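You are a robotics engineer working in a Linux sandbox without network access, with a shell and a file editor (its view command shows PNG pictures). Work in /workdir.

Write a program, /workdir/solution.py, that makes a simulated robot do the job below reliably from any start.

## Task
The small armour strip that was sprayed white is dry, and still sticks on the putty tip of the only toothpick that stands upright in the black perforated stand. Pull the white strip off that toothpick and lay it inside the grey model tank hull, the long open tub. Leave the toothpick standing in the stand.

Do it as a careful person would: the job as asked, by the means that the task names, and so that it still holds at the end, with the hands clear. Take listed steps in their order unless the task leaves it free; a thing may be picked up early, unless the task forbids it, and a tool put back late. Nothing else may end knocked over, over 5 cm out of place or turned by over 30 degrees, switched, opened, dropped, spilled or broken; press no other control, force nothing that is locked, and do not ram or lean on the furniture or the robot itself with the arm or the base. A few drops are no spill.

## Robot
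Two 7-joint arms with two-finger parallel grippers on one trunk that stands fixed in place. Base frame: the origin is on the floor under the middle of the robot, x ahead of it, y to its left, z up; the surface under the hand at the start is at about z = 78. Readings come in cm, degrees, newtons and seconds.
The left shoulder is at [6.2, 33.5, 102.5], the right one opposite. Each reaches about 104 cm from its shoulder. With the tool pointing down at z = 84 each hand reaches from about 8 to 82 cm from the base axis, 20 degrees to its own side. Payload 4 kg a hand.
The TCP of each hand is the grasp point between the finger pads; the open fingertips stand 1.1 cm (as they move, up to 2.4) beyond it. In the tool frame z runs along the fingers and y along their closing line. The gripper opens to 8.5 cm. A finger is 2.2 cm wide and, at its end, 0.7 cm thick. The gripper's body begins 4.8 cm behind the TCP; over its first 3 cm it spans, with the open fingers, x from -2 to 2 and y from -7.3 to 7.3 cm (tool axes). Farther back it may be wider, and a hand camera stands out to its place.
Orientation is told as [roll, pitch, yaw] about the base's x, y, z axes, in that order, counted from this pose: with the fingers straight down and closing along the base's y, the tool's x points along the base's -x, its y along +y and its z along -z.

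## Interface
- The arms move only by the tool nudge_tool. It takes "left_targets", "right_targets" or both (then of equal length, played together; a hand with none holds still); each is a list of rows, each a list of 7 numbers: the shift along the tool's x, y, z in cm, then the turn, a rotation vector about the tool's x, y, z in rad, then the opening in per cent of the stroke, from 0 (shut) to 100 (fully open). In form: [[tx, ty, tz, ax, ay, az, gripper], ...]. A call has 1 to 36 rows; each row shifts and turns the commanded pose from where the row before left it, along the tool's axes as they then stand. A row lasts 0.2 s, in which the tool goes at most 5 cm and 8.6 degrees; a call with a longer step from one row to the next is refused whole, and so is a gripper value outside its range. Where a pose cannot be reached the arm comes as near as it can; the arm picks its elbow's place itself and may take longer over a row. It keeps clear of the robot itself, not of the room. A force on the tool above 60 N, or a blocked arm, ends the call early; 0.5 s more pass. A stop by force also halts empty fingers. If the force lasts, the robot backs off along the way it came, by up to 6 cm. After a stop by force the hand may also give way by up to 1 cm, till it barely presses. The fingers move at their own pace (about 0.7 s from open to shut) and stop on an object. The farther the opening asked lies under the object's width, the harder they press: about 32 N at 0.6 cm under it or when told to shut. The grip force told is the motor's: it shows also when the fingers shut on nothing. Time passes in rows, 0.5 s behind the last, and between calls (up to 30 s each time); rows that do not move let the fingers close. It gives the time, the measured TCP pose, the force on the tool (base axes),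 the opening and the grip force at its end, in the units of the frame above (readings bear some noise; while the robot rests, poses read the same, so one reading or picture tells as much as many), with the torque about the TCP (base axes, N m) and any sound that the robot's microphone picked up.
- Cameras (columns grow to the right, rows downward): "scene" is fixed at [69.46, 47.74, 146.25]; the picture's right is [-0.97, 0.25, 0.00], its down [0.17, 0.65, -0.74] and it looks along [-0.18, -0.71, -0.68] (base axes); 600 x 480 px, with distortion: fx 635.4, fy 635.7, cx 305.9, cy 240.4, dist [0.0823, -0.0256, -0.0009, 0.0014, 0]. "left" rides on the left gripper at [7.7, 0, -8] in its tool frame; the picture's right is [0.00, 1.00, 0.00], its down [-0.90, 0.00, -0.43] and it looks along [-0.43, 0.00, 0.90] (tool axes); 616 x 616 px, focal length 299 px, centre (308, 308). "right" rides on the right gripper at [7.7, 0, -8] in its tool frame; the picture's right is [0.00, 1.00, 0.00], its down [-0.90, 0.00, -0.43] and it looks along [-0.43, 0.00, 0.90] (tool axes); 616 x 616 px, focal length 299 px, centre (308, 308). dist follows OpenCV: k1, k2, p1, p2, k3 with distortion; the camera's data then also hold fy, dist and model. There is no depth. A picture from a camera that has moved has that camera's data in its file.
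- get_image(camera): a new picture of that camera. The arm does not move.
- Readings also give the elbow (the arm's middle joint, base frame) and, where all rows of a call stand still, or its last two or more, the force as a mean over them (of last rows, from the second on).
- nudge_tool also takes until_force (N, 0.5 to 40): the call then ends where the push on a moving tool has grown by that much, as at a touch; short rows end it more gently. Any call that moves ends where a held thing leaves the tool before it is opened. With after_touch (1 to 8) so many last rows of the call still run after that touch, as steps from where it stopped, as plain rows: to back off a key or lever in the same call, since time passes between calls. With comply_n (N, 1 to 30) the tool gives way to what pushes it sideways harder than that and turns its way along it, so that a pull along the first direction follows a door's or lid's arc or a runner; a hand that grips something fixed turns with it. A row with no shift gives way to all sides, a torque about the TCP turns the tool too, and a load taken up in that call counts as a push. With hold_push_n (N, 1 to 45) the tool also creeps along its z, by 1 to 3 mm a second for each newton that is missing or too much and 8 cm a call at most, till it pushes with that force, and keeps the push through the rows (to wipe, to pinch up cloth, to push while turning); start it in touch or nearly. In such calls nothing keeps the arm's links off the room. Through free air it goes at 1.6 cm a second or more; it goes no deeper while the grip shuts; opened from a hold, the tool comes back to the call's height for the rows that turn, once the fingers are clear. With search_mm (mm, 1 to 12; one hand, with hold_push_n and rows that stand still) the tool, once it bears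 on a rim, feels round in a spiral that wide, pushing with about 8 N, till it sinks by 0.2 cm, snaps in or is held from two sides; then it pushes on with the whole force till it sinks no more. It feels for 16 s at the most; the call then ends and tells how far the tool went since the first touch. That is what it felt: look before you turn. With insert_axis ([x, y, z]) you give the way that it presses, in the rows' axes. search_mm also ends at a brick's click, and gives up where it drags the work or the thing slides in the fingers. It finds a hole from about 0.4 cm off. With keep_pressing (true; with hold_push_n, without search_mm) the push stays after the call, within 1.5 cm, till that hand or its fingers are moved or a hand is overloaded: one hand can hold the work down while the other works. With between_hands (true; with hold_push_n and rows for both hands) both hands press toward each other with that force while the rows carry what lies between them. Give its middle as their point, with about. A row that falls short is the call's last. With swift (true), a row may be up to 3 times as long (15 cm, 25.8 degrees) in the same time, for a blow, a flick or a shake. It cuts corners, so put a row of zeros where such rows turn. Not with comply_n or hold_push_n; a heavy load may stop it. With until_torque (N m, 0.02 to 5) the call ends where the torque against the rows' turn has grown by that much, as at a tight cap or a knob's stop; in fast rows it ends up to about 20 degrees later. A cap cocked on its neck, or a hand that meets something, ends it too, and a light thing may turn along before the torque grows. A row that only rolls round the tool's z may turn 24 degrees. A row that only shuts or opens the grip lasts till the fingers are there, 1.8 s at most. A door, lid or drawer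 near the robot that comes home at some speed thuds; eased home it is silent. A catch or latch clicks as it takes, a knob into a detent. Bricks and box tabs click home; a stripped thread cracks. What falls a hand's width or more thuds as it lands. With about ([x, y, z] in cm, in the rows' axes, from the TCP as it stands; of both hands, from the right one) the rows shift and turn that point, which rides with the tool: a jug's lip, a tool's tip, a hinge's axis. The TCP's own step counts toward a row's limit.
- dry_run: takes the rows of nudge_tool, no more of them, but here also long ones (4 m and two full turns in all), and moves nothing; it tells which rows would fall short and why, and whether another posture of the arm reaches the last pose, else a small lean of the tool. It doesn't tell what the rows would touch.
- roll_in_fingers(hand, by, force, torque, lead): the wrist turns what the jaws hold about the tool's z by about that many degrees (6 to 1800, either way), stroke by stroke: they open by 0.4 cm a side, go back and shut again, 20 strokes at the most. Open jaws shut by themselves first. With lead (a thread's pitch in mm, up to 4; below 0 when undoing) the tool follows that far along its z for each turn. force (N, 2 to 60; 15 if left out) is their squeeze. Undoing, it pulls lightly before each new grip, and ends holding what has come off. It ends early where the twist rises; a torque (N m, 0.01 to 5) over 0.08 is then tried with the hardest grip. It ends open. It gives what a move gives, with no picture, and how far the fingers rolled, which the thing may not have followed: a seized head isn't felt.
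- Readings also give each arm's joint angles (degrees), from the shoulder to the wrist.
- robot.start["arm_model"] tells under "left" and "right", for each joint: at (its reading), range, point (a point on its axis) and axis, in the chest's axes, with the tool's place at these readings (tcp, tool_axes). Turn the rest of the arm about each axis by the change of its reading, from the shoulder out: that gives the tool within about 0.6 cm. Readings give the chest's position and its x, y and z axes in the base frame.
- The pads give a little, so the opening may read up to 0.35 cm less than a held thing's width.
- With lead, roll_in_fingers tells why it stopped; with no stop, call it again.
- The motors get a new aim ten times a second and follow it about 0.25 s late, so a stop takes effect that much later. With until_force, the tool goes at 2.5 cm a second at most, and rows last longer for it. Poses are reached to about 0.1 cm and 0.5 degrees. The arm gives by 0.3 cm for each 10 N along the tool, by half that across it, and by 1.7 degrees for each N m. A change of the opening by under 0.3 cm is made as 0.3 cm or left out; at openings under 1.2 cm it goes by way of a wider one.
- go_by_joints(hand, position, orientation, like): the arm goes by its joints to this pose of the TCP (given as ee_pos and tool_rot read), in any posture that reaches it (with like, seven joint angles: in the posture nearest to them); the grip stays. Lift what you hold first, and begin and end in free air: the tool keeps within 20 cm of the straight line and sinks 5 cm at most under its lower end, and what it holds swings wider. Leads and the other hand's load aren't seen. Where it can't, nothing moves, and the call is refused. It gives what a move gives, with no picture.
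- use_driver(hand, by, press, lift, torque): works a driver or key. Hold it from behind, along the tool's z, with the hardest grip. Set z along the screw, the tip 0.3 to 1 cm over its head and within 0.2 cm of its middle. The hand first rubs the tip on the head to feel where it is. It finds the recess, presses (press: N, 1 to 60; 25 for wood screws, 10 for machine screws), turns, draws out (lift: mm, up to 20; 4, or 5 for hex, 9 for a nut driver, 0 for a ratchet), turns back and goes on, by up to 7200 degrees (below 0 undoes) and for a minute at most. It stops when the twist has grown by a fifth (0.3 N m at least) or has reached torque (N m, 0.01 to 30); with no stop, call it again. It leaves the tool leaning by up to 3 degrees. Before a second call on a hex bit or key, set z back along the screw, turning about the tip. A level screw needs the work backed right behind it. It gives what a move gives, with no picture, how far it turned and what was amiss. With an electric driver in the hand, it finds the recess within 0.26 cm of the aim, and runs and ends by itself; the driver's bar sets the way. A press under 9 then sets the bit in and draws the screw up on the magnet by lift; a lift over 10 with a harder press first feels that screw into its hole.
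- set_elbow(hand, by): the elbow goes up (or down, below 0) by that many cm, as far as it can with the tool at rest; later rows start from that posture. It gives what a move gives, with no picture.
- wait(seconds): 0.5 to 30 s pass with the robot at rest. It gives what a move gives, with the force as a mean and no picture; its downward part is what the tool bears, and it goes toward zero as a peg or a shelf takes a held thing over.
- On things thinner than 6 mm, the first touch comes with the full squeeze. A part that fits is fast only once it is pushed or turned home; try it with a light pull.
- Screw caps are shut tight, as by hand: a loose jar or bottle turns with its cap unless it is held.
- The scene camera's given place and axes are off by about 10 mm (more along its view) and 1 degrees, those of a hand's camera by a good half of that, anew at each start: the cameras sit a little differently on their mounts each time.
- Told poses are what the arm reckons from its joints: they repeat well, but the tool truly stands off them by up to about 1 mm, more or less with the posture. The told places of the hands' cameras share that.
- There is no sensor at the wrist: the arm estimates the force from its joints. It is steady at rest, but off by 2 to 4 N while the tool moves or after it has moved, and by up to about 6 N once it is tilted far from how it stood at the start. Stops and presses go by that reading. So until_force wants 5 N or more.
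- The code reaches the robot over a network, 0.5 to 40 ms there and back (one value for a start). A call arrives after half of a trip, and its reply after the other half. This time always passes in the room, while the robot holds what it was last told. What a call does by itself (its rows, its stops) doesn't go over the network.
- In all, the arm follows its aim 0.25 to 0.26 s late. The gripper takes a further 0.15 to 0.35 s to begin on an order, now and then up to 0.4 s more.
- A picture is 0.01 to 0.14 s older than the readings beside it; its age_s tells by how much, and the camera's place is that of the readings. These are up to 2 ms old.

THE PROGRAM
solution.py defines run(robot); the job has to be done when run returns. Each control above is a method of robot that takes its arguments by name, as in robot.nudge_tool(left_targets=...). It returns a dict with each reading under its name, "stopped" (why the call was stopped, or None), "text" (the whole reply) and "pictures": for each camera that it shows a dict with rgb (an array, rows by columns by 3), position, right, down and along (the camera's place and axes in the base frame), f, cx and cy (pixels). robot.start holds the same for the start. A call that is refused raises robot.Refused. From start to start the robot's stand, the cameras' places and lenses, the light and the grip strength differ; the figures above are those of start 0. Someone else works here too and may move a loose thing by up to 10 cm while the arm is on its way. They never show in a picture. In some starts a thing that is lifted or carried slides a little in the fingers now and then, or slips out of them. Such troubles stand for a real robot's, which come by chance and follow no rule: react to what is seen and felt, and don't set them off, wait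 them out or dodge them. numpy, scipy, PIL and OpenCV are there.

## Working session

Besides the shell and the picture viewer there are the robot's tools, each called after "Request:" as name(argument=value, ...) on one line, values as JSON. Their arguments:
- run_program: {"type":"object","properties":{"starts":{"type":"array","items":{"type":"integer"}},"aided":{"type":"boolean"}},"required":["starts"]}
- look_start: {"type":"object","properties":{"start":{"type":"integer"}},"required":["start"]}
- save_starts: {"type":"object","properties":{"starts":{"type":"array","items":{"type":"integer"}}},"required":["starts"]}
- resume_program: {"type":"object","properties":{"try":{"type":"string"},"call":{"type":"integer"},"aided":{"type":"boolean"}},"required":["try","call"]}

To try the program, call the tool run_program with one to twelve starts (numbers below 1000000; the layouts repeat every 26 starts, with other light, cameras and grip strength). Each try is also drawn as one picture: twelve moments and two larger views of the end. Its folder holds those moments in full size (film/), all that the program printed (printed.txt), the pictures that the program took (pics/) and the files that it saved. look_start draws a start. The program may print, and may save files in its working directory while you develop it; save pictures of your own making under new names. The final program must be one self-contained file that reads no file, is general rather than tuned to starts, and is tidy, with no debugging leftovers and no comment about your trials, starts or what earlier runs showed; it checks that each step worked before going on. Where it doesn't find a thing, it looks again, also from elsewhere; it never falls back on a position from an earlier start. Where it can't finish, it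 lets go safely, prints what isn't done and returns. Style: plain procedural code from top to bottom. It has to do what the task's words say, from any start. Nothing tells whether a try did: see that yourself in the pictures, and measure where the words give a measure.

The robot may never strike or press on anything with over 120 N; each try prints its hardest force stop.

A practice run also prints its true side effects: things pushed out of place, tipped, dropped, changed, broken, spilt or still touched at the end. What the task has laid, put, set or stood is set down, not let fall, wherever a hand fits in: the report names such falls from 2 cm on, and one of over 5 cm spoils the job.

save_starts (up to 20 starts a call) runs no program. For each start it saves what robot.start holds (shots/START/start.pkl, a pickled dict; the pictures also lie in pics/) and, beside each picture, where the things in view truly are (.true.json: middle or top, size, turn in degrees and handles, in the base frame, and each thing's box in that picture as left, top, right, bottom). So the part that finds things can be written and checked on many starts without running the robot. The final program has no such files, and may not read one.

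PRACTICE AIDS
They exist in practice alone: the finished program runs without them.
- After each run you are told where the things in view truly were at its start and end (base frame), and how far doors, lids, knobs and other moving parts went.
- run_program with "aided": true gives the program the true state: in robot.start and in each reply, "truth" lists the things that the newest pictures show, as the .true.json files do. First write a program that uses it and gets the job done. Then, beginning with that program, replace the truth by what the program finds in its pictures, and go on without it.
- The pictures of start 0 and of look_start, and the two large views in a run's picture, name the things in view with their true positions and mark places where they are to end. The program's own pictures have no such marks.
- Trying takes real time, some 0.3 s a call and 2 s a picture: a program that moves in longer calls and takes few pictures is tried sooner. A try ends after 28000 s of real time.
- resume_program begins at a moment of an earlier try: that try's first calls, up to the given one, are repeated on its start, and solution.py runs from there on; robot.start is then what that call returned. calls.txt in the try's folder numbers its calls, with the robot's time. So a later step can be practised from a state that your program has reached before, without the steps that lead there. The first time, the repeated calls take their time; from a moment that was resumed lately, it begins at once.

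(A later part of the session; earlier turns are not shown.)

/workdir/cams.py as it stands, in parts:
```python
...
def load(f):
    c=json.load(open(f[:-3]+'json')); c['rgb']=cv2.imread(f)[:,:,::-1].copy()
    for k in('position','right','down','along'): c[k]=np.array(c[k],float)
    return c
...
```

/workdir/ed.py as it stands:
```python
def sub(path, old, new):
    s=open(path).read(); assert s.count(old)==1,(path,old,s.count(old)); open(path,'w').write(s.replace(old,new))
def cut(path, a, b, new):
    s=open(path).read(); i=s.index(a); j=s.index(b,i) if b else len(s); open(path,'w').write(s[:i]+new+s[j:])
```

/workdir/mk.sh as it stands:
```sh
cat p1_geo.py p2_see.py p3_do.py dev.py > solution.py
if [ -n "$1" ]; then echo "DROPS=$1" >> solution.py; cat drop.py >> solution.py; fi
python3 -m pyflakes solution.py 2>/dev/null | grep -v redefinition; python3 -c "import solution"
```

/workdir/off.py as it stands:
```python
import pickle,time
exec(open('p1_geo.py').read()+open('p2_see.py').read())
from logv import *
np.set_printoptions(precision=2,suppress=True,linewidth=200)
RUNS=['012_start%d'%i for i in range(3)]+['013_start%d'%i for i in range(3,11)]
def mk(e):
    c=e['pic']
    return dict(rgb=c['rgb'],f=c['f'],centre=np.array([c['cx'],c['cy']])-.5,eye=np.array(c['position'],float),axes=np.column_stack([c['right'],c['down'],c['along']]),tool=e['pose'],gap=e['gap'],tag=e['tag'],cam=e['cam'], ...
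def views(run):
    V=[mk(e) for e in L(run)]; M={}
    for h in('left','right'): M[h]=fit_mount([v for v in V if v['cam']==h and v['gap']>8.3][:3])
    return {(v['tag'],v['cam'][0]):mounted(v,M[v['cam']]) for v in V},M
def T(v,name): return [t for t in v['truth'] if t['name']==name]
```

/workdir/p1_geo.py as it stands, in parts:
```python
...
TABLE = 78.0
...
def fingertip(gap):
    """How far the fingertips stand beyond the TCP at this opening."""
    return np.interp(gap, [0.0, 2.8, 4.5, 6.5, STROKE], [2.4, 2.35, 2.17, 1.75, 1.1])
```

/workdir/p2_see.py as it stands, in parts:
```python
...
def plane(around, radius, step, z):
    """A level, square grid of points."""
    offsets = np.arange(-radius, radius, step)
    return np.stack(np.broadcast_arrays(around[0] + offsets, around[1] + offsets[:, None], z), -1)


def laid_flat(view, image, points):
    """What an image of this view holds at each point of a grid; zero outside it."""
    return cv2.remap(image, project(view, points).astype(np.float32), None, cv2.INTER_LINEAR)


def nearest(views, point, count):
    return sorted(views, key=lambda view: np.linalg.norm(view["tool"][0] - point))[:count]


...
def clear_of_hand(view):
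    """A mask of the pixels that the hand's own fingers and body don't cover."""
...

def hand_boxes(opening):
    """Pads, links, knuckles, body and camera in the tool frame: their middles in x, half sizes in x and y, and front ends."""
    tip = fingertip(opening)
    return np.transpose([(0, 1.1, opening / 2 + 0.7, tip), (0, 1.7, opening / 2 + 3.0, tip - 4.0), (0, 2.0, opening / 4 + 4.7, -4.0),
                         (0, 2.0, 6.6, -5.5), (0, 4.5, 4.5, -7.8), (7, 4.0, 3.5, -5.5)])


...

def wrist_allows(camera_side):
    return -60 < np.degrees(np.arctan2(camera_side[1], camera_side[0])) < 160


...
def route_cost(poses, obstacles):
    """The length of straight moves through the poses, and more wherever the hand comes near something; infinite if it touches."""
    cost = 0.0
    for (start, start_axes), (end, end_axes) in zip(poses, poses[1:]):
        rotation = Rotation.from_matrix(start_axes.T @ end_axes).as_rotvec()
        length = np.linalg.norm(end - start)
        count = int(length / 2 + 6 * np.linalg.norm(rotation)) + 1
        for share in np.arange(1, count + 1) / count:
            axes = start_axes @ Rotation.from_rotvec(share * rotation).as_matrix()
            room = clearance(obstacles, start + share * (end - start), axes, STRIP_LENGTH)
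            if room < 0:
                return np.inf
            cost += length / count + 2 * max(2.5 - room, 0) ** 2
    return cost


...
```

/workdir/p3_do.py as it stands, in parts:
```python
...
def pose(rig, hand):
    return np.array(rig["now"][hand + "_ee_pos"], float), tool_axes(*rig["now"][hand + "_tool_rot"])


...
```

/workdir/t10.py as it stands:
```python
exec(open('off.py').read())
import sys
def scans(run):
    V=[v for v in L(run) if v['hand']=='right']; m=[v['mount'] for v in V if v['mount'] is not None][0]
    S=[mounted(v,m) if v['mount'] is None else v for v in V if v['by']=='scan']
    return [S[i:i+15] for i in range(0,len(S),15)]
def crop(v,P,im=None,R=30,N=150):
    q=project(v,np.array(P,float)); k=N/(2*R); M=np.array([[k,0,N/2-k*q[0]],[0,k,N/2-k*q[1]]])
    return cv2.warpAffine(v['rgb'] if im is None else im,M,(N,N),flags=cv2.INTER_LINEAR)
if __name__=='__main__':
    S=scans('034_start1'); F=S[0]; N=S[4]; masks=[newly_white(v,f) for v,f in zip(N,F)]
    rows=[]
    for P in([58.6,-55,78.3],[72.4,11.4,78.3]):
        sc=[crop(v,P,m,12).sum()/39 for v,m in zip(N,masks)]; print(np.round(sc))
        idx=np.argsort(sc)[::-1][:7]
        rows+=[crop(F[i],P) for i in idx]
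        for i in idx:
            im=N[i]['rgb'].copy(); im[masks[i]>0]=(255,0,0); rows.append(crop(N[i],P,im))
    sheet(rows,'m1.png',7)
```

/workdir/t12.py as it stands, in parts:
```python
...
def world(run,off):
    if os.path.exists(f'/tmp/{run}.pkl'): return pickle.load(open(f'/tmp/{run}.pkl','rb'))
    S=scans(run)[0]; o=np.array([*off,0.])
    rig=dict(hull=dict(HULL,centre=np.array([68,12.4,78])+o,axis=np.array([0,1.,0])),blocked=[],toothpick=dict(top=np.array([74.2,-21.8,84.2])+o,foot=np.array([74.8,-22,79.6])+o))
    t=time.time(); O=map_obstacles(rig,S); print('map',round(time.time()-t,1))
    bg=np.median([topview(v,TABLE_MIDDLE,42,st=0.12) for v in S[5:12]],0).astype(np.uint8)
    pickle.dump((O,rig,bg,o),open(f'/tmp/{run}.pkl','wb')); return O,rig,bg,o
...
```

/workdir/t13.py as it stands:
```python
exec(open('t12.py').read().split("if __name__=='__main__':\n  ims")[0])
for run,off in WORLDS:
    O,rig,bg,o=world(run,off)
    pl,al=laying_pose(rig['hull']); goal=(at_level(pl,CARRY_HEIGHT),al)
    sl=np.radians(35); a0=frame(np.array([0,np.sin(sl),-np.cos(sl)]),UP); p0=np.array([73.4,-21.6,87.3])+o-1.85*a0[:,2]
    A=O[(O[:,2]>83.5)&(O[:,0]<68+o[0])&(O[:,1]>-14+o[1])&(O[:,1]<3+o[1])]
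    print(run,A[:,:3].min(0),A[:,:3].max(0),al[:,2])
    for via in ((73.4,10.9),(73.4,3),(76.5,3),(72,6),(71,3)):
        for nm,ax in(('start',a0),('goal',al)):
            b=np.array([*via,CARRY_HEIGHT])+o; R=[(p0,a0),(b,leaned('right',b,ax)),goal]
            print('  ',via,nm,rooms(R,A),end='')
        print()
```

Request:
run_program(starts=[0,1,5])

```text
start 0: the program ran to its end; ended at 118 s after 84 calls; force stops 0; side effects: none; picture: runs/035_start0/film.png
truly, at the start (base frame, cm): toothpick with putty middle [74.5, -21.9, 81.3], turned -10.0 degrees; airbrush needle stop middle [54.5, -10.5, 93.9], turned to 0.0 degrees (shut 0.0, open 270.0); airbrush trigger middle [60.5, -4.7, 92.0], turned to -0.0 degrees (shut 0.0, open 22.0); airbrush middle [59.1, -5.5, 90.8], turned -134.0 degrees; braided air hose middle [57.3, -33.0, 79.9]; model stowage box middle [56.0, 20.0, 79.0], turned -80.0 degrees; airbrush cup lid middle [63.0, -22.5, 78.5], turned -90.0 degrees; airbrush holder middle [57.7, -8.6, 85.2], turned -90.0 degrees; toothpick with putty middle [64.9, 1.1, 78.3], turned 59.0 degrees; long side armour plate middle [55.3, 26.9, 78.2], turned -84.0 degrees; painted armour strip middle [73.4, -21.6, 84.3], turned -10.0 degrees; model tank hull middle [68.0, 12.4, 79.6], turned -90.0 degrees; mixing cup middle [64.0, 23.5, 80.0], turned -90.0 degrees; small bent armour plate middle [67.4, -0.9, 78.5], turned 59.0 degrees; spray-out pot middle [73.0, -33.0, 82.3], turned -90.0 degrees; perforated parts stand middle [72.0, -19.4, 79.2], turned -90.0 degrees
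truly, at the end (base frame, cm): toothpick with putty middle [74.5, -21.9, 81.3], turned -11.0 degrees; painted armour strip middle [67.9, 10.4, 78.5], turned -91.0 degrees; model tank hull middle [68.1, 12.5, 79.6], turned -90.0 degrees; airbrush trigger middle [60.5, -4.7, 92.0], turned to -0.0 degrees (shut 0.0, open 22.0); airbrush middle [59.1, -5.5, 90.8], turned -134.0 degrees; toothpick with putty middle [64.9, 1.1, 78.3], turned 59.0 degrees; small bent armour plate middle [67.4, -0.9, 78.5], turned 59.0 degrees; paint jar cap middle [72.0, 24.5, 82.6], turned -98.0 degrees; mixing cup middle [64.0, 23.5, 80.0], turned -90.0 degrees; model stowage box middle [56.0, 20.0, 79.0], turned -80.0 degrees; paint jar middle [72.0, 24.5, 80.5], turned -98.0 degrees; paint jar cap middle [73.2, 30.3, 82.6], turned -86.0 degrees; mixing cup middle [63.0, 29.5, 80.0], turned -90.0 degrees; paint jar middle [73.2, 30.3, 80.5], turned -86.0 degrees; long side armour plate middle [55.3, 26.9, 78.2], turned -84.0 degrees; airbrush holder middle [57.7, -8.6, 85.2], turned -90.0 degrees
truly, parts that move: airbrush needle stop turns from 0 (shut) to 270 (open) degrees: 0 at the start, 0 to 0 on the way, 0 at the end; airbrush trigger turns from 0 (shut) to 22 (open) degrees: -0 at the start, -0 to -0 on the way, -0 at the end; pressure knob turns from 0 (shut) to 300 (open) degrees: 150 at the start, 150 to 150 on the way, 150 at the end; shaker cup slides from 0 (shut) to 4 (open) mm: -0 at the start, -0 to -0 on the way, -0 at the end; compressor switch turns from -12 (shut) to 12 (open) degrees: 12 at the start, 12 to 12 on the way, 12 at the end; turntable platter turns from 0 (shut) to 360 (open) degrees: 0 at the start, 0 to 0 on the way, 0 at the end; extractor switch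 turns from -12 (shut) to 12 (open) degrees: -12 at the start, -12 to -12 on the way, -12 at the end
r 2.77; l 0.18; route [79  3 85] [68 11 85]; YYThe strip lies in the hull.

start 1: the program ran to its end; ended at 117 s after 84 calls; force stops 0; side effects: none; picture: runs/035_start1/film.png
truly, at the start (base frame, cm): toothpick with putty middle [74.5, -16.9, 81.3], turned -10.0 degrees; airbrush trigger middle [60.5, 0.4, 92.0], turned to -0.0 degrees (shut 0.0, open 22.0); airbrush middle [59.1, -0.5, 90.8], turned -134.0 degrees; airbrush needle stop middle [54.5, -5.5, 93.9], turned to 0.0 degrees (shut 0.0, open 270.0); model stowage box middle [56.0, 25.0, 79.0], turned -80.0 degrees; mixing cup middle [64.0, 28.5, 80.0], turned -90.0 degrees; long side armour plate middle [55.3, 31.9, 78.2], turned -84.0 degrees; model tank hull middle [68.0, 17.4, 79.6], turned -90.0 degrees; toothpick with putty middle [64.9, 6.1, 78.3], turned 59.0 degrees; mixing cup middle [63.0, 34.5, 80.0], turned -90.0 degrees; paint jar cap middle [72.0, 29.5, 82.6], turned -98.0 degrees; small bent armour plate middle [67.4, 4.1, 78.5], turned 59.0 degrees; paint jar middle [72.0, 29.5, 80.5], turned -98.0 degrees; airbrush holder middle [57.7, -3.5, 85.2], turned -90.0 degrees; short side armour plate middle [56.3, 39.7, 78.2], turned -98.0 degrees; paint jar cap middle [73.2, 35.3, 82.6], turned -86.0 degrees
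truly, at the end (base frame, cm): toothpick with putty middle [74.5, -16.8, 81.3], turned -10.0 degrees; painted armour strip middle [67.8, 15.3, 78.5], turned -89.0 degrees; model tank hull middle [68.0, 17.5, 79.6], turned -90.0 degrees; airbrush trigger middle [60.5, 0.4, 92.0], turned to -0.0 degrees (shut 0.0, open 22.0); airbrush middle [59.1, -0.5, 90.8], turned -134.0 degrees; toothpick with putty middle [64.9, 6.1, 78.3], turned 59.0 degrees; small bent armour plate middle [67.4, 4.1, 78.5], turned 59.0 degrees; paint jar cap middle [72.0, 29.5, 82.6], turned -98.0 degrees; mixing cup middle [64.0, 28.5, 80.0], turned -90.0 degrees; model stowage box middle [56.0, 25.0, 79.0], turned -80.0 degrees; paint jar middle [72.0, 29.5, 80.5], turned -98.0 degrees; airbrush needle stop middle [54.5, -5.5, 93.9], turned to 0.0 degrees (shut 0.0, open 270.0); mixing cup middle [63.0, 34.5, 80.0], turned -90.0 degrees; paint jar cap middle [73.2, 35.3, 82.6], turned -86.0 degrees; long side armour plate middle [55.3, 31.9, 78.2], turned -84.0 degrees; airbrush holder middle [57.7, -3.5, 85.2], turned -90.0 degrees
truly, parts that move: airbrush trigger turns from 0 (shut) to 22 (open) degrees: -0 at the start, -0 to -0 on the way, -0 at the end; airbrush needle stop turns from 0 (shut) to 270 (open) degrees: 0 at the start, 0 to 0 on the way, 0 at the end; pressure knob turns from 0 (shut) to 300 (open) degrees: 150 at the start, 150 to 150 on the way, 150 at the end; shaker cup slides from 0 (shut) to 4 (open) mm: -0 at the start, -0 to -0 on the way, -0 at the end; turntable platter turns from 0 (shut) to 360 (open) degrees: 0 at the start, 0 to 0 on the way, 0 at the end; extractor switch turns from -12 (shut) to 12 (open) degrees: -12 at the start, -12 to -12 on the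 way, -12 at the end
r 2.75; l 0.2; route [79  8 85] [67 16 85]; YYThe strip lies in the hull.

start 5: the program ran to its end; ended at 121 s after 84 calls; force stops 0; side effects: none; picture: runs/035_start5/film.png
truly, at the start (base frame, cm): toothpick with putty middle [69.5, -16.9, 81.3], turned -10.0 degrees; airbrush needle stop middle [49.5, -5.5, 93.9], turned to 0.0 degrees (shut 0.0, open 270.0); airbrush trigger middle [55.5, 0.4, 92.0], turned to -0.0 degrees (shut 0.0, open 22.0); airbrush middle [54.1, -0.5, 90.8], turned -134.0 degrees; braided air hose middle [52.3, -28.0, 79.9]; model stowage box middle [51.0, 25.0, 79.0], turned -80.0 degrees; long side armour plate middle [50.3, 31.9, 78.2], turned -84.0 degrees; mixing cup middle [59.0, 28.5, 80.0], turned -90.0 degrees; airbrush cup lid middle [58.0, -17.5, 78.5], turned -90.0 degrees; model tank hull middle [63.0, 17.4, 79.6], turned -90.0 degrees; mixing cup middle [58.0, 34.5, 80.0], turned -90.0 degrees; airbrush holder middle [52.7, -3.6, 85.2], turned -90.0 degrees; paint jar cap middle [67.0, 29.5, 82.6], turned -98.0 degrees; toothpick with putty middle [59.9, 6.1, 78.3], turned 59.0 degrees; painted armour strip middle [68.4, -16.6, 84.3], turned -10.0 degrees; short side armour plate middle [51.3, 39.7, 78.2], turned -98.0 degrees
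truly, at the end (base frame, cm): toothpick with putty middle [69.4, -16.9, 81.3], turned -10.0 degrees; painted armour strip middle [62.3, 15.3, 78.5], turned -83.0 degrees; model tank hull middle [63.1, 17.5, 79.6], turned -90.0 degrees; airbrush trigger middle [55.5, 0.4, 92.0], turned to -0.0 degrees (shut 0.0, open 22.0); airbrush middle [54.1, -0.5, 90.8], turned -134.0 degrees; toothpick with putty middle [59.9, 6.1, 78.3], turned 59.0 degrees; small bent armour plate middle [62.4, 4.1, 78.5], turned 59.0 degrees; paint jar cap middle [67.0, 29.5, 82.6], turned -98.0 degrees; mixing cup middle [59.0, 28.5, 80.0], turned -90.0 degrees; paint jar middle [67.0, 29.5, 80.5], turned -98.0 degrees; model stowage box middle [51.0, 25.0, 79.0], turned -80.0 degrees; paint jar cap middle [68.2, 35.3, 82.6], turned -86.0 degrees; airbrush needle stop middle [49.5, -5.5, 93.9], turned to 0.0 degrees (shut 0.0, open 270.0); mixing cup middle [58.0, 34.5, 80.0], turned -90.0 degrees; paint jar middle [68.2, 35.3, 80.5], turned -86.0 degrees; long side armour plate middle [50.3, 31.9, 78.2], turned -84.0 degrees
truly, parts that move: airbrush needle stop turns from 0 (shut) to 270 (open) degrees: 0 at the start, 0 to 0 on the way, 0 at the end; airbrush trigger turns from 0 (shut) to 22 (open) degrees: -0 at the start, -0 to -0 on the way, -0 at the end; pressure knob turns from 0 (shut) to 300 (open) degrees: 150 at the start, 150 to 150 on the way, 150 at the end; compressor switch turns from -12 (shut) to 12 (open) degrees: 12 at the start, 12 to 12 on the way, 12 at the end; shaker cup slides from 0 (shut) to 4 (open) mm: -0 at the start, -0 to -0 on the way, -0 at the end; turntable platter turns from 0 (shut) to 360 (open) degrees: 0 at the start, 0 to 0 on the way, 0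 at the end; extractor switch turns from -12 (shut) to 12 (open) degrees: -12 at the start, -12 to -12 on the way, -12 at the end
r 2.76; l 0.2; route [74 11 85] [63 16 85]; YYThe strip lies in the hull.
```

```bash
cd /workdir && ls runs | tail -4 && wc -l p1_geo.py p2_see.py p3_do.py && tail -5 runs/035_start1/printed.txt && tail -22 runs/035_start1/calls.txt | cut -c1-150
```

```text
034_start2
035_start0
035_start1
035_start5
  104 p1_geo.py
  568 p2_see.py
  466 p3_do.py
 1138 total
r 2.75; l 0.2; route [79  8 85] [67 16 85]; YYThe strip lies in the hull.
63 79.5 s nudge_tool
64 81.4 s nudge_tool
65 81.4 s get_image
66 82.4 s nudge_tool
67 84.1 s nudge_tool
68 86.0 s nudge_tool
69 88.7 s nudge_tool
70 91.8 s nudge_tool
71 91.8 s get_image
72 95.8 s nudge_tool
73 103.7 s nudge_tool
74 105.6 s nudge_tool
75 105.6 s get_image
76 106.7 s nudge_tool
77 109.6 s nudge_tool
78 110.5 s nudge_tool
79 112.4 s nudge_tool
80 113.7 s nudge_tool
81 113.8 s get_image
82 115.2 s nudge_tool
83 115.2 s get_image
84 116.8 s nudge_tool
```

View /workdir/runs/035_start1/film.png

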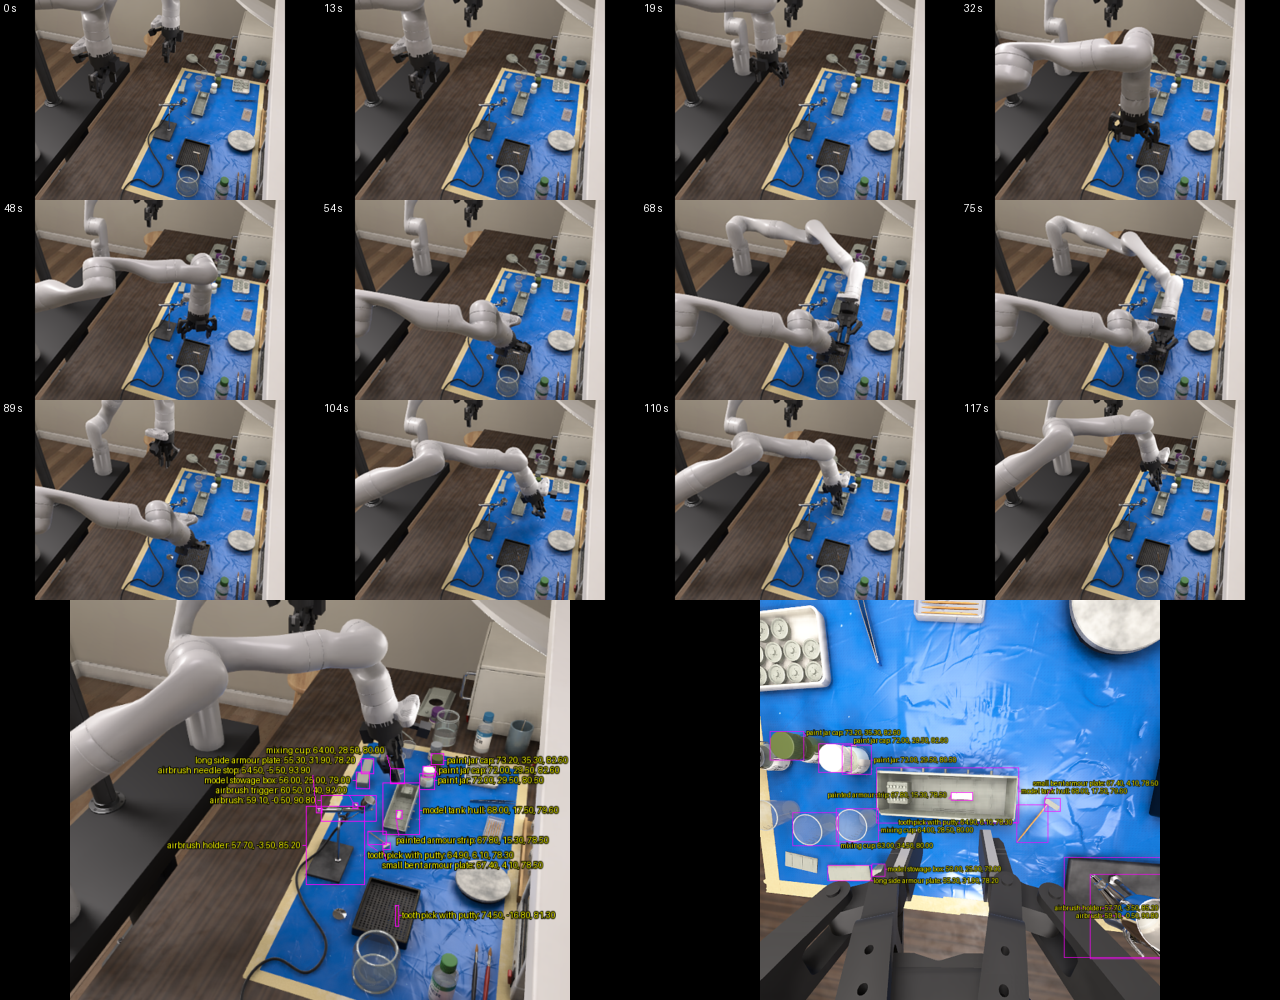

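```bash
cd /workdir && python3 - <<'EOF'
from ed import *
cut('p2_see.py','def hand_boxes','def wrist_allows','''def hand_parts(opening):
    """Pads, links, knuckles, body and camera in the tool frame: middles in x, half sizes in x and y, roundings and front ends."""
    tip = fingertip(opening)
    return np.transpose([(0, 1.1, opening / 2 + 0.7, 0, tip), (0, 1.7, opening / 2 + 3.0, 0, tip - 4.0),
                         (0, 2.0, opening / 4 + 4.7, 0, -4.0), (0, 2.0, 6.6, 0, -5.5), (0, 0, 0, 4.7, -7.8), (7, 4.0, 3.5, 0, -5.5)])


def room_left(obstacles, position, axes, opening):
    """The room that the hand leaves to each obstacle on its way, along its z, to a pose."""
    middle, half_x, half_y, rounding, front = hand_parts(opening)
    x, y, z = ((obstacles[:, :3] - position) @ axes).T[..., None]
    beside = np.hypot(np.maximum(abs(x - middle) - half_x, 0), np.maximum(abs(y) - half_y, 0)) - rounding
    return np.maximum(beside, z - front).min(1) - obstacles[:, 3]


def clearance(obstacles, position, axes, opening):
    """The least room left to any obstacle, or between the gripper's body and the table."""
    middle, half_x, half_y, rounding, front = hand_parts(opening)[:, 2:]
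    rise_x, rise_y, rise_z = axes[2]
    lowest = position[2] + middle * rise_x + front * rise_z - (half_x + rounding) * abs(rise_x) - (half_y + rounding) * abs(rise_y)
    return room_left(obstacles, position, axes, opening).min(initial=lowest.min() - TABLE - 2)


''')
sub('p2_see.py','cost += length / count + 2 * max(2.5 - room, 0) ** 2','cost += length / count + 2 * max(1.8 - room, 0) ** 2')
EOF
sed -i 's/map_obstacles(rig,S)/map_obstacles(dict(rig,views=S))/' t12.py; python3 t12.py; python3 t13.py
```

```text
032_start0 2.8 [[73.5, 0.1, 85.2], [67.7, 10.9, 85.2]] [ 0.21  0.07 -0.98] [-0.7, 1.2] tall [-0.7, 1.5]
034_start1 2.7 [[76.5, 5.1, 85.2], [67.5, 15.9, 85.2]] [ 0.31  0.1  -0.95] [-0.7, 1.0] tall [-0.7, 1.2]
034_start2 1.7 [[68.6, 8.1, 85.2], [62.8, 15.9, 85.2]] [ 0.21  0.07 -0.98] [1.4, 1.1] tall [1.4, 2.3]
032_start0 [ 22.4 -14.   83.8] [65.   2.8 98.2] [ 0.21  0.07 -0.98]
   (73.4, 10.9) start [0.9, 1.9]   (73.4, 10.9) goal [1.0, 3.1]
   (73.4, 3) start [1.1, 0.1]   (73.4, 3) goal [1.5, 1.8]
   (76.5, 3) start [3.1, 0.8]   (76.5, 3) goal [3.1, 2.1]
   (72, 6) start [-0.1, -0.3]   (72, 6) goal [0.7, 1.9]
   (71, 3) start [-0.7, -0.8]   (71, 3) goal [-0.0, 0.8]
034_start1 [23.  -8.6 83.8] [64.4  7.6 99.4] [ 0.31  0.1  -0.95]
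   (73.4, 10.9) start [0.8, 0.9]   (73.4, 10.9) goal [0.4, 2.6]
   (73.4, 3) start [1.5, -0.3]   (73.4, 3) goal [1.0, 1.1]
   (76.5, 3) start [3.5, 0.0]   (76.5, 3) goal [3.0, 1.5]
   (72, 6) start [0.2, -0.4]   (72, 6) goal [0.1, 1.4]
   (71, 3) start [-0.7, -1.1]   (71, 3) goal [-1.0, -0.0]
034_start2 [49.4 -5.6 85.6] [59.   4.  94.6] [ 0.21  0.07 -0.98]
   (73.4, 10.9) start [2.1, 3.4]   (73.4, 10.9) goal [0.9, 4.4]
   (73.4, 3) start [2.1, 0.2]   (73.4, 3) goal [1.8, 2.2]
   (76.5, 3) start [4.4, 1.8]   (76.5, 3) goal [3.7, 2.9]
   (72, 6) start [0.7, -0.1]   (72, 6) goal [0.7, 2.5]
   (71, 3) start [-0.3, -0.7]   (71, 3) goal [-0.2, 0.9]
```

```bash
cd /workdir && bash mk.sh
```

```text
(no output)
```

Request:
run_program(starts=[2,6,9,11,17], aided=true)

```text
start 2: the program ran to its end; ended at 479 s after 305 calls; force stops 0; side effects: airbrush lid was pushed out of place; picture: runs/036_start2/film.png
truly, at the start (base frame, cm): toothpick with putty middle [69.5, -16.9, 81.3], turned -10.0 degrees; airbrush trigger middle [55.5, 0.4, 92.0], turned to -0.0 degrees (shut 0.0, open 22.0); airbrush middle [54.1, -0.5, 90.8], turned -134.0 degrees; airbrush needle stop middle [49.5, -5.5, 93.9], turned to 0.0 degrees (shut 0.0, open 270.0); braided air hose middle [52.3, -28.0, 79.9]; model stowage box middle [51.0, 25.0, 79.0], turned -80.0 degrees; airbrush cup lid middle [58.0, -17.5, 78.5], turned -90.0 degrees; toothpick with putty middle [59.9, 6.1, 78.3], turned 59.0 degrees; airbrush holder middle [52.7, -3.6, 85.2], turned -90.0 degrees; spray-out pot middle [68.0, -28.0, 82.3], turned -90.0 degrees; model tank hull middle [63.0, 17.4, 79.6], turned -90.0 degrees; small bent armour plate middle [62.4, 4.1, 78.5], turned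 59.0 degrees; painted armour strip middle [68.4, -16.6, 84.3], turned -10.0 degrees; mixing cup middle [59.0, 28.5, 80.0], turned -90.0 degrees; long side armour plate middle [50.3, 31.9, 78.2], turned -84.0 degrees; pressure knob middle [59.5, -58.0, 91.6], turned to 150.0 degrees (shut 0.0, open 300.0)
truly, at the end (base frame, cm): toothpick with putty middle [69.5, -16.5, 81.3], turned 2.0 degrees; painted armour strip middle [64.0, 15.3, 78.9], turned 73.0 degrees; airbrush cup lid middle [62.9, 15.6, 78.8], turned -134.0 degrees; model tank hull middle [63.0, 17.4, 79.6], turned -90.0 degrees; airbrush trigger middle [55.5, 0.4, 92.0], turned to -0.0 degrees (shut 0.0, open 22.0); airbrush middle [54.1, -0.5, 90.8], turned -134.0 degrees; toothpick with putty middle [59.9, 6.1, 78.3], turned 59.0 degrees; small bent armour plate middle [62.4, 4.1, 78.5], turned 59.0 degrees; paint jar cap middle [67.0, 29.5, 82.6], turned -98.0 degrees; mixing cup middle [59.0, 28.5, 80.0], turned -90.0 degrees; paint jar middle [67.0, 29.5, 80.5], turned -98.0 degrees; model stowage box middle [51.0, 25.0, 79.0], turned -80.0 degrees; paint jar cap middle [68.2, 35.3, 82.6], turned -86.0 degrees; airbrush needle stop middle [49.5, -5.5, 93.9], turned to 0.0 degrees (shut 0.0, open 270.0); mixing cup middle [58.0, 34.5, 80.0], turned -90.0 degrees; paint jar middle [68.2, 35.3, 80.5], turned -86.0 degrees
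truly, parts that move: airbrush trigger turns from 0 (shut) to 22 (open) degrees: -0 at the start, -0 to -0 on the way, -0 at the end; airbrush needle stop turns from 0 (shut) to 270 (open) degrees: 0 at the start, 0 to 0 on the way, 0 at the end; pressure knob turns from 0 (shut) to 300 (open) degrees: 150 at the start, 150 to 150 on the way, 150 at the end; compressor switch turns from -12 (shut) to 12 (open) degrees: 12 at the start, 12 to 12 on the way, 12 at the end; shaker cup slides from 0 (shut) to 4 (open) mm: -0 at the start, -0 to -0 on the way, -0 at the end; turntable platter turns from 0 (shut) to 360 (open) degrees: 0 at the start, 0 to 0 on the way, 0 at the end; extractor switch turns from -12 (shut) to 12 (open) degrees: -12 at the start, -12 to -12 on the way, -12 at the end
r 2.76; l 0.21; route [71  5 85] [63 16 85]; SLIP [70. -0. 86.]; 
t 131 [ 60.1 -12.5  78.2] 24 2.8; true []; by [-3.7 -9.6]; push [0.12 0.32] dz -0.0 True; 
t 215 [ 56.4 -21.5  78.2] 135 2.5; true []; grip [0. 0.] dz 0.1 True; r 2.76; route [72  3 85] [63 16 85]; nnn
t 290 [ 60.2 -15.5  78.2] 39 2.8; true []; by [-10.3   1.1]; push [0.02 0.17] dz 1.72 False; 
t 356 [ 60.1 -15.6  78.3] 39 2.8; true []; by [-3.8 -9.7]; push [0. 0.] dz -0.01 True; 
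t 434 [ 60.4 -16.5  78.2] 63 2.8; true []; grip [0. 0.] dz 0.15 True; r 2.62; route [67  3 85] [63 16 85]; YYThe strip lies in the hull.

start 6: the program ran to its end; ended at 116 s after 84 calls; force stops 0; side effects: none; picture: runs/036_start6/film.png
truly, at the start (base frame, cm): toothpick with putty middle [74.5, -21.9, 81.3], turned -10.0 degrees; model stowage box middle [56.0, 20.0, 79.0], turned -80.0 degrees; airbrush trigger middle [60.5, -4.7, 92.0], turned to -0.0 degrees (shut 0.0, open 22.0); long side armour plate middle [55.3, 26.9, 78.2], turned -84.0 degrees; airbrush middle [59.1, -5.5, 90.8], turned -134.0 degrees; mixing cup middle [64.0, 23.5, 80.0], turned -90.0 degrees; airbrush needle stop middle [54.5, -10.5, 93.9], turned to 0.0 degrees (shut 0.0, open 270.0); mixing cup middle [63.0, 29.5, 80.0], turned -90.0 degrees; paint jar cap middle [72.0, 24.5, 82.6], turned -98.0 degrees; model tank hull middle [68.0, 12.4, 79.6], turned -90.0 degrees; short side armour plate middle [56.3, 34.7, 78.2], turned -98.0 degrees; paint jar middle [72.0, 24.5, 80.5], turned -98.0 degrees; mixing cup middle [64.5, 35.5, 80.0], turned -90.0 degrees; braided air hose middle [57.3, -33.0, 79.9]; paint jar cap middle [73.2, 30.3, 82.6], turned -86.0 degrees; toothpick with putty middle [64.9, 1.1, 78.3], turned 59.0 degrees
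truly, at the end (base frame, cm): toothpick with putty middle [74.5, -21.9, 81.3], turned -12.0 degrees; painted armour strip middle [67.5, 10.1, 78.5], turned -74.0 degrees; model tank hull middle [68.1, 12.5, 79.6], turned -90.0 degrees; airbrush trigger middle [60.5, -4.7, 92.0], turned to -0.0 degrees (shut 0.0, open 22.0); airbrush middle [59.1, -5.5, 90.8], turned -134.0 degrees; toothpick with putty middle [64.9, 1.1, 78.3], turned 59.0 degrees; small bent armour plate middle [67.4, -0.9, 78.5], turned 59.0 degrees; paint jar cap middle [72.0, 24.5, 82.6], turned -98.0 degrees; mixing cup middle [64.0, 23.5, 80.0], turned -90.0 degrees; model stowage box middle [56.0, 20.0, 79.0], turned -80.0 degrees; paint jar middle [72.0, 24.5, 80.5], turned -98.0 degrees; airbrush needle stop middle [54.5, -10.5, 93.9], turned to 0.0 degrees (shut 0.0, open 270.0); paint jar cap middle [73.2, 30.3, 82.6], turned -86.0 degrees; mixing cup middle [63.0, 29.5, 80.0], turned -90.0 degrees; paint jar middle [73.2, 30.3, 80.5], turned -86.0 degrees; long side armour plate middle [55.3, 26.9, 78.2], turned -84.0 degrees
truly, parts that move: airbrush trigger turns from 0 (shut) to 22 (open) degrees: -0 at the start, -0 to -0 on the way, -0 at the end; airbrush needle stop turns from 0 (shut) to 270 (open) degrees: 0 at the start, 0 to 0 on the way, 0 at the end; pressure knob turns from 0 (shut) to 300 (open) degrees: 150 at the start, 150 to 150 on the way, 150 at the end; shaker cup slides from 0 (shut) to 4 (open) mm: -0 at the start, -0 to -0 on the way, -0 at the end; compressor switch turns from -12 (shut) to 12 (open) degrees: 12 at the start, 12 to 12 on the way, 12 at the end; turntable platter turns from 0 (shut) to 360 (open) degrees: 0 at the start, 0 to 0 on the way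, 0 at the end; extractor switch turns from -12 (shut) to 12 (open) degrees: -12 at the start, -12 to -12 on the way, -12 at the end
r 2.76; l 0.2; route [79  3 85] [68 11 85]; YYThe strip lies in the hull.

start 9: the program ran to its end; ended at 1012 s after 658 calls; force stops 0; side effects: airbrush lid was pushed out of place; picture: runs/036_start9/film.png
truly, at the start (base frame, cm): toothpick with putty middle [74.5, -21.9, 81.3], turned -10.0 degrees; airbrush needle stop middle [54.5, -10.5, 93.9], turned to 0.0 degrees (shut 0.0, open 270.0); airbrush trigger middle [60.5, -4.7, 92.0], turned to -0.0 degrees (shut 0.0, open 22.0); airbrush middle [59.1, -5.5, 90.8], turned -134.0 degrees; model stowage box middle [56.0, 20.0, 79.0], turned -80.0 degrees; braided air hose middle [57.3, -33.0, 79.9]; long side armour plate middle [55.3, 26.9, 78.2], turned -84.0 degrees; mixing cup middle [64.0, 23.5, 80.0], turned -90.0 degrees; mixing cup middle [63.0, 29.5, 80.0], turned -90.0 degrees; model tank hull middle [68.0, 12.4, 79.6], turned -90.0 degrees; short side armour plate middle [56.3, 34.7, 78.2], turned -98.0 degrees; airbrush cup lid middle [63.0, -22.5, 78.5], turned -90.0 degrees; toothpick with putty middle [64.9, 1.1, 78.3], turned 59.0 degrees; paint jar cap middle [72.0, 24.5, 82.6], turned -98.0 degrees; airbrush holder middle [57.7, -8.6, 85.2], turned -90.0 degrees; small bent armour plate middle [67.4, -0.9, 78.5], turned 59.0 degrees
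truly, at the end (base frame, cm): toothpick with putty middle [74.7, -21.6, 81.3], turned -13.0 degrees; airbrush trigger middle [60.5, -4.7, 91.9], turned to -0.0 degrees (shut 0.0, open 22.0); airbrush middle [59.1, -5.5, 90.8], turned -134.0 degrees; paint jar cap middle [72.0, 24.5, 82.6], turned -98.0 degrees; model tank hull middle [68.0, 12.4, 79.6], turned -90.0 degrees; mixing cup middle [64.0, 23.5, 80.0], turned -90.0 degrees; paint jar middle [72.0, 24.5, 80.5], turned -98.0 degrees; paint jar cap middle [73.2, 30.3, 82.6], turned -86.0 degrees; model stowage box middle [56.0, 20.0, 79.0], turned -80.0 degrees; airbrush needle stop middle [54.4, -10.5, 93.9], turned to 0.0 degrees (shut 0.0, open 270.0); toothpick with putty middle [64.9, 1.1, 78.3], turned 59.0 degrees; mixing cup middle [63.0, 29.5, 80.0], turned -90.0 degrees; paint jar middle [73.2, 30.3, 80.5], turned -86.0 degrees; small bent armour plate middle [67.4, -0.9, 78.5], turned 59.0 degrees; paint jar cap middle [72.0, 36.1, 82.6], turned -74.0 degrees; long side armour plate middle [55.3, 26.9, 78.2], turned -84.0 degrees
truly, parts that move: airbrush needle stop turns from 0 (shut) to 270 (open) degrees: 0 at the start, 0 to 0 on the way, 0 at the end; airbrush trigger turns from 0 (shut) to 22 (open) degrees: -0 at the start, -0 to -0 on the way, -0 at the end; pressure knob turns from 0 (shut) to 300 (open) degrees: 150 at the start, 150 to 150 on the way, 150 at the end; shaker cup slides from 0 (shut) to 4 (open) mm: -0 at the start, -0 to -0 on the way, -0 at the end; turntable platter turns from 0 (shut) to 360 (open) degrees: 0 at the start, 0 to 0 on the way, 0 at the end; extractor switch turns from -12 (shut) to 12 (open) degrees: -12 at the start, -12 to -12 on the way, -12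 at the end
r 2.75; l 0.19; route [76  0 85] [68 11 85]; SLIP [75. -6. 86.]; 
t 131 [ 64.4 -11.   78.2] 0 2.8; true []; NOTUB 17.2 move_strip_to_hull; by [-5.1 -8.8]; push [-0.15  0.09] dz 0.09 True; 
t 222 [ 64.2 -16.1  78.2] 3 2.9; true []; NOTUB 17.2 move_strip_to_hull; by [-3.6 -4. ]; push [0. 0.] dz 0.1 True; 
t 305 [ 64.3 -18.   78.2] 8 2.9; true []; NOTUB 17.2 move_strip_to_hull; by [-4.4 -5.9]; push [0.3 0.4] dz 0.0 True; 
t 382 [ 63.8 -21.1  78.2] 1 2.9; true []; NOTUB 17.2 move_strip_to_hull; grip [-0.    0.14] dz 1.72 False; 
t 436 [ 63.8 -21.1  78.2] 1 2.9; true []; NOTUB 17.2 move_strip_to_hull; by [-5.3  5.1]; push [0.35 0.13] dz 0.07 True; 
t 512 [ 62.4 -19.6  78.2] 175 2.9; true []; NOTUB 17.2 move_strip_to_hull; grip [0.03 0.34] dz 0.14 True; r 2.43; 
t 570 [ 62.2 -19.5  78.2] 175 2.9; true []; NOTUB 17.2 move_strip_to_hull; by [0.8 2.2]; push [0.31 0.33] dz 0.53 False; 
t 637 [ 62.2 -19.5  78.2] 176 2.9; true []; NOTUB 17.2 move_strip_to_hull; by [-2.2  4.6]; push [-0.04  0.08] dz 0.08 True; 
t 707 [ 61.5 -23.4  78.2] 123 2.7; true []; NOTUB 17.2 move_strip_to_hull; grip [0. 0.] dz 0.12 True; r 2.75; route [76 -6 85] [68 11 85]; SLIP [76. -6. 85.]; 
t 766 [75.1 -8.9 78.2] 31 2.9; true []; NOTUB 17.2 move_strip_to_hull; grip [ 0.19 -0.2 ] dz 0.16 True; r 2.51; 
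t 828 [75.2 -9.1 78.2] 63 2.8; true []; NOTUB 17.2 move_strip_to_hull; grip [ 0.39 -0.1 ] dz 0.12 True; r 2.48; 
t 890 [75.2 -8.9 78.3] 32 2.9; true []; NOTUB 17.2 move_strip_to_hull; by [-5.2  1.2]; push [0.21 0.13] dz -0.05 True; 
t 954 [70.7 -8.  78.2] 90 2.8; true []; NOTUB 17.2 move_strip_to_hull; grip [0. 0.] dz 0.14 True; r 2.75; SLIP [71. -8. 85.]; Not done: the strip isn't laid in the hull; 14 attempts weren't enough.

start 11: the program ran to its end; ended at 118 s after 84 calls; force stops 0; side effects: none; picture: runs/036_start11/film.png
truly, at the start (base frame, cm): toothpick with putty middle [69.5, -16.9, 81.3], turned -10.0 degrees; airbrush trigger middle [55.5, 0.4, 92.0], turned to -0.0 degrees (shut 0.0, open 22.0); airbrush middle [54.1, -0.5, 90.8], turned -134.0 degrees; airbrush needle stop middle [49.5, -5.5, 93.9], turned to 0.0 degrees (shut 0.0, open 270.0); model stowage box middle [51.0, 25.0, 79.0], turned -80.0 degrees; model tank hull middle [63.0, 17.4, 79.6], turned -90.0 degrees; mixing cup middle [59.0, 28.5, 80.0], turned -90.0 degrees; toothpick with putty middle [59.9, 6.1, 78.3], turned 59.0 degrees; paint jar cap middle [67.0, 29.5, 82.6], turned -98.0 degrees; small bent armour plate middle [62.4, 4.1, 78.5], turned 59.0 degrees; long side armour plate middle [50.3, 31.9, 78.2], turned -84.0 degrees; mixing cup middle [58.0, 34.5, 80.0], turned -90.0 degrees; paint jar middle [67.0, 29.5, 80.5], turned -98.0 degrees; airbrush holder middle [52.7, -3.6, 85.2], turned -90.0 degrees; paint jar cap middle [68.2, 35.3, 82.6], turned -86.0 degrees; paint jar middle [68.2, 35.3, 80.5], turned -86.0 degrees
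truly, at the end (base frame, cm): toothpick with putty middle [69.5, -16.9, 81.3], turned -10.0 degrees; model tank hull middle [63.1, 17.4, 79.6], turned -90.0 degrees; painted armour strip middle [62.3, 15.9, 78.5], turned -85.0 degrees; airbrush trigger middle [55.5, 0.4, 92.0], turned to -0.0 degrees (shut 0.0, open 22.0); airbrush middle [54.1, -0.5, 90.8], turned -134.0 degrees; toothpick with putty middle [59.9, 6.1, 78.3], turned 59.0 degrees; paint jar cap middle [67.0, 29.5, 82.6], turned -98.0 degrees; small bent armour plate middle [62.4, 4.1, 78.5], turned 59.0 degrees; mixing cup middle [59.0, 28.5, 80.0], turned -90.0 degrees; paint jar middle [67.0, 29.5, 80.5], turned -98.0 degrees; model stowage box middle [51.0, 25.0, 79.0], turned -80.0 degrees; paint jar cap middle [68.2, 35.3, 82.6], turned -86.0 degrees; mixing cup middle [58.0, 34.5, 80.0], turned -90.0 degrees; airbrush needle stop middle [49.5, -5.5, 93.9], turned to 0.0 degrees (shut 0.0, open 270.0); paint jar middle [68.2, 35.3, 80.5], turned -86.0 degrees; long side armour plate middle [50.3, 31.9, 78.2], turned -84.0 degrees
truly, parts that move: airbrush trigger turns from 0 (shut) to 22 (open) degrees: -0 at the start, -0 to -0 on the way, -0 at the end; airbrush needle stop turns from 0 (shut) to 270 (open) degrees: 0 at the start, 0 to 0 on the way, 0 at the end; pressure knob turns from 0 (shut) to 300 (open) degrees: 150 at the start, 150 to 150 on the way, 150 at the end; compressor switch turns from -12 (shut) to 12 (open) degrees: 12 at the start, 12 to 12 on the way, 12 at the end; shaker cup slides from 0 (shut) to 4 (open) mm: -0 at the start, -0 to -0 on the way, -0 at the end; turntable platter turns from 0 (shut) to 360 (open) degrees: 0 at the start, 0 to 0 on the way, 0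 at the end; extractor switch turns from -12 (shut) to 12 (open) degrees: -12 at the start, -12 to -12 on the way, -12 at the end
r 2.76; l 0.2; route [71  2 85] [63 16 85]; YYThe strip lies in the hull.

start 17: the program ran to its end; ended at 117 s after 84 calls; force stops 0; side effects: none; picture: runs/036_start17/film.png
truly, at the start (base frame, cm): toothpick with putty middle [69.5, -16.9, 81.3], turned -10.0 degrees; airbrush trigger middle [55.5, 0.4, 92.0], turned to -0.0 degrees (shut 0.0, open 22.0); airbrush middle [54.1, -0.5, 90.8], turned -134.0 degrees; airbrush needle stop middle [49.5, -5.5, 93.9], turned to 0.0 degrees (shut 0.0, open 270.0); model stowage box middle [51.0, 25.0, 79.0], turned -80.0 degrees; model tank hull middle [63.0, 17.4, 79.6], turned -90.0 degrees; mixing cup middle [59.0, 28.5, 80.0], turned -90.0 degrees; toothpick with putty middle [59.9, 6.1, 78.3], turned 59.0 degrees; paint jar cap middle [67.0, 29.5, 82.6], turned -98.0 degrees; small bent armour plate middle [62.4, 4.1, 78.5], turned 59.0 degrees; long side armour plate middle [50.3, 31.9, 78.2], turned -84.0 degrees; mixing cup middle [58.0, 34.5, 80.0], turned -90.0 degrees; braided air hose middle [52.3, -28.0, 79.9]; paint jar middle [67.0, 29.5, 80.5], turned -98.0 degrees; airbrush holder middle [52.7, -3.6, 85.2], turned -90.0 degrees; paint jar cap middle [68.2, 35.3, 82.6], turned -86.0 degrees
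truly, at the end (base frame, cm): toothpick with putty middle [69.5, -16.9, 81.3], turned -10.0 degrees; model tank hull middle [63.1, 17.4, 79.6], turned -90.0 degrees; painted armour strip middle [62.8, 15.9, 78.5], turned -90.0 degrees; airbrush trigger middle [55.5, 0.4, 92.0], turned to -0.0 degrees (shut 0.0, open 22.0); airbrush middle [54.1, -0.5, 90.8], turned -134.0 degrees; toothpick with putty middle [59.9, 6.1, 78.3], turned 59.0 degrees; paint jar cap middle [67.0, 29.5, 82.6], turned -98.0 degrees; small bent armour plate middle [62.4, 4.1, 78.5], turned 59.0 degrees; mixing cup middle [59.0, 28.5, 80.0], turned -90.0 degrees; paint jar middle [67.0, 29.5, 80.5], turned -98.0 degrees; model stowage box middle [51.0, 25.0, 79.0], turned -80.0 degrees; paint jar cap middle [68.2, 35.3, 82.6], turned -86.0 degrees; mixing cup middle [58.0, 34.5, 80.0], turned -90.0 degrees; airbrush needle stop middle [49.5, -5.5, 93.9], turned to 0.0 degrees (shut 0.0, open 270.0); paint jar middle [68.2, 35.3, 80.5], turned -86.0 degrees; long side armour plate middle [50.3, 31.9, 78.2], turned -84.0 degrees
truly, parts that move: airbrush trigger turns from 0 (shut) to 22 (open) degrees: -0 at the start, -0 to -0 on the way, -0 at the end; airbrush needle stop turns from 0 (shut) to 270 (open) degrees: 0 at the start, 0 to 0 on the way, 0 at the end; pressure knob turns from 0 (shut) to 300 (open) degrees: 150 at the start, 150 to 150 on the way, 150 at the end; compressor switch turns from -12 (shut) to 12 (open) degrees: 12 at the start, 12 to 12 on the way, 12 at the end; shaker cup slides from 0 (shut) to 4 (open) mm: -0 at the start, -0 to -0 on the way, -0 at the end; turntable platter turns from 0 (shut) to 360 (open) degrees: 0 at the start, 0 to 0 on the way, 0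 at the end; extractor switch turns from -12 (shut) to 12 (open) degrees: -12 at the start, -12 to -12 on the way, -12 at the end
r 2.75; l 0.2; route [71  5 85] [63 16 85]; YYThe strip lies in the hull.
```

```bash
cd /workdir && python3 - <<'EOF'
import json,glob
seen=set()
for f in sorted(glob.glob('shots/[0-9]/pics/*.true.json')+glob.glob('shots/[0-9]/*.true.json')):
    d=json.load(open(f)); d=d if isinstance(d,list) else d.get('things',d)
    for t in d:
        if t['name'] not in seen: seen.add(t['name']); print(t['name'],t.get('size'),end='; ')
EOF
cat > t14.py <<'EOF'
exec(open('t10.py').read().split("if __name__")[0])
S=scans('036_start9'); print(len(S))
table=plane(np.array([64,-5.]),36,0.1,TABLE+0.3); fl=[]
for v in S[0]:
    f=laid_flat(v,v['rgb'].astype(np.float32),table); f[laid_flat(v,cv2.erode(clear_of_hand(v),None,borderValue=0),table)==0]=np.nan; fl.append(f)
C=np.nan_to_num(np.nanmedian(fl,0)).astype(np.uint8)[::-1]
rows=[]
for k,P in((10,(75.1,-8.9,78.2)),(11,(75.2,-9.1,78.2)),(2,(64.2,-16.1,78.2)),(13,(70.7,-8,78.2))):
    rows.append(np.hstack([crop(v,P,None,22,180) for v in nearest(S[k],np.array(P)+[0,-5,0],3)]))
cv2.imwrite('m1.png',np.hstack([C,np.vstack(rows)])[:,:,::-1])
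EOF
python3 t14.py 2>&1 | grep -v -i warn
```

```text
toothpick with putty [0.3, 0.3, 6.6]; airbrush needle stop None; airbrush trigger None; airbrush [13.7, 2.7, 7.3]; braided air hose None; model stowage box [4.4, 3.0, 1.8]; airbrush cup lid [2.8, 2.8, 0.9]; airbrush holder [12.9, 9.4, 14.3]; long side armour plate [6.7, 0.2, 2.4]; painted armour strip [2.8, 0.8, 0.8]; model tank hull [17.6, 5.4, 3.0]; mixing cup [4.0, 3.9, 3.8]; small bent armour plate [2.0, 0.8, 0.6]; spray-out pot [8.4, 8.4, 8.4]; perforated parts stand [13.7, 10.9, 2.2]; paint jar cap [3.0, 3.0, 1.2]; paint jar [3.6, 3.6, 4.8]; short side armour plate [5.3, 0.2, 2.4]; pressure knob None; 15
```

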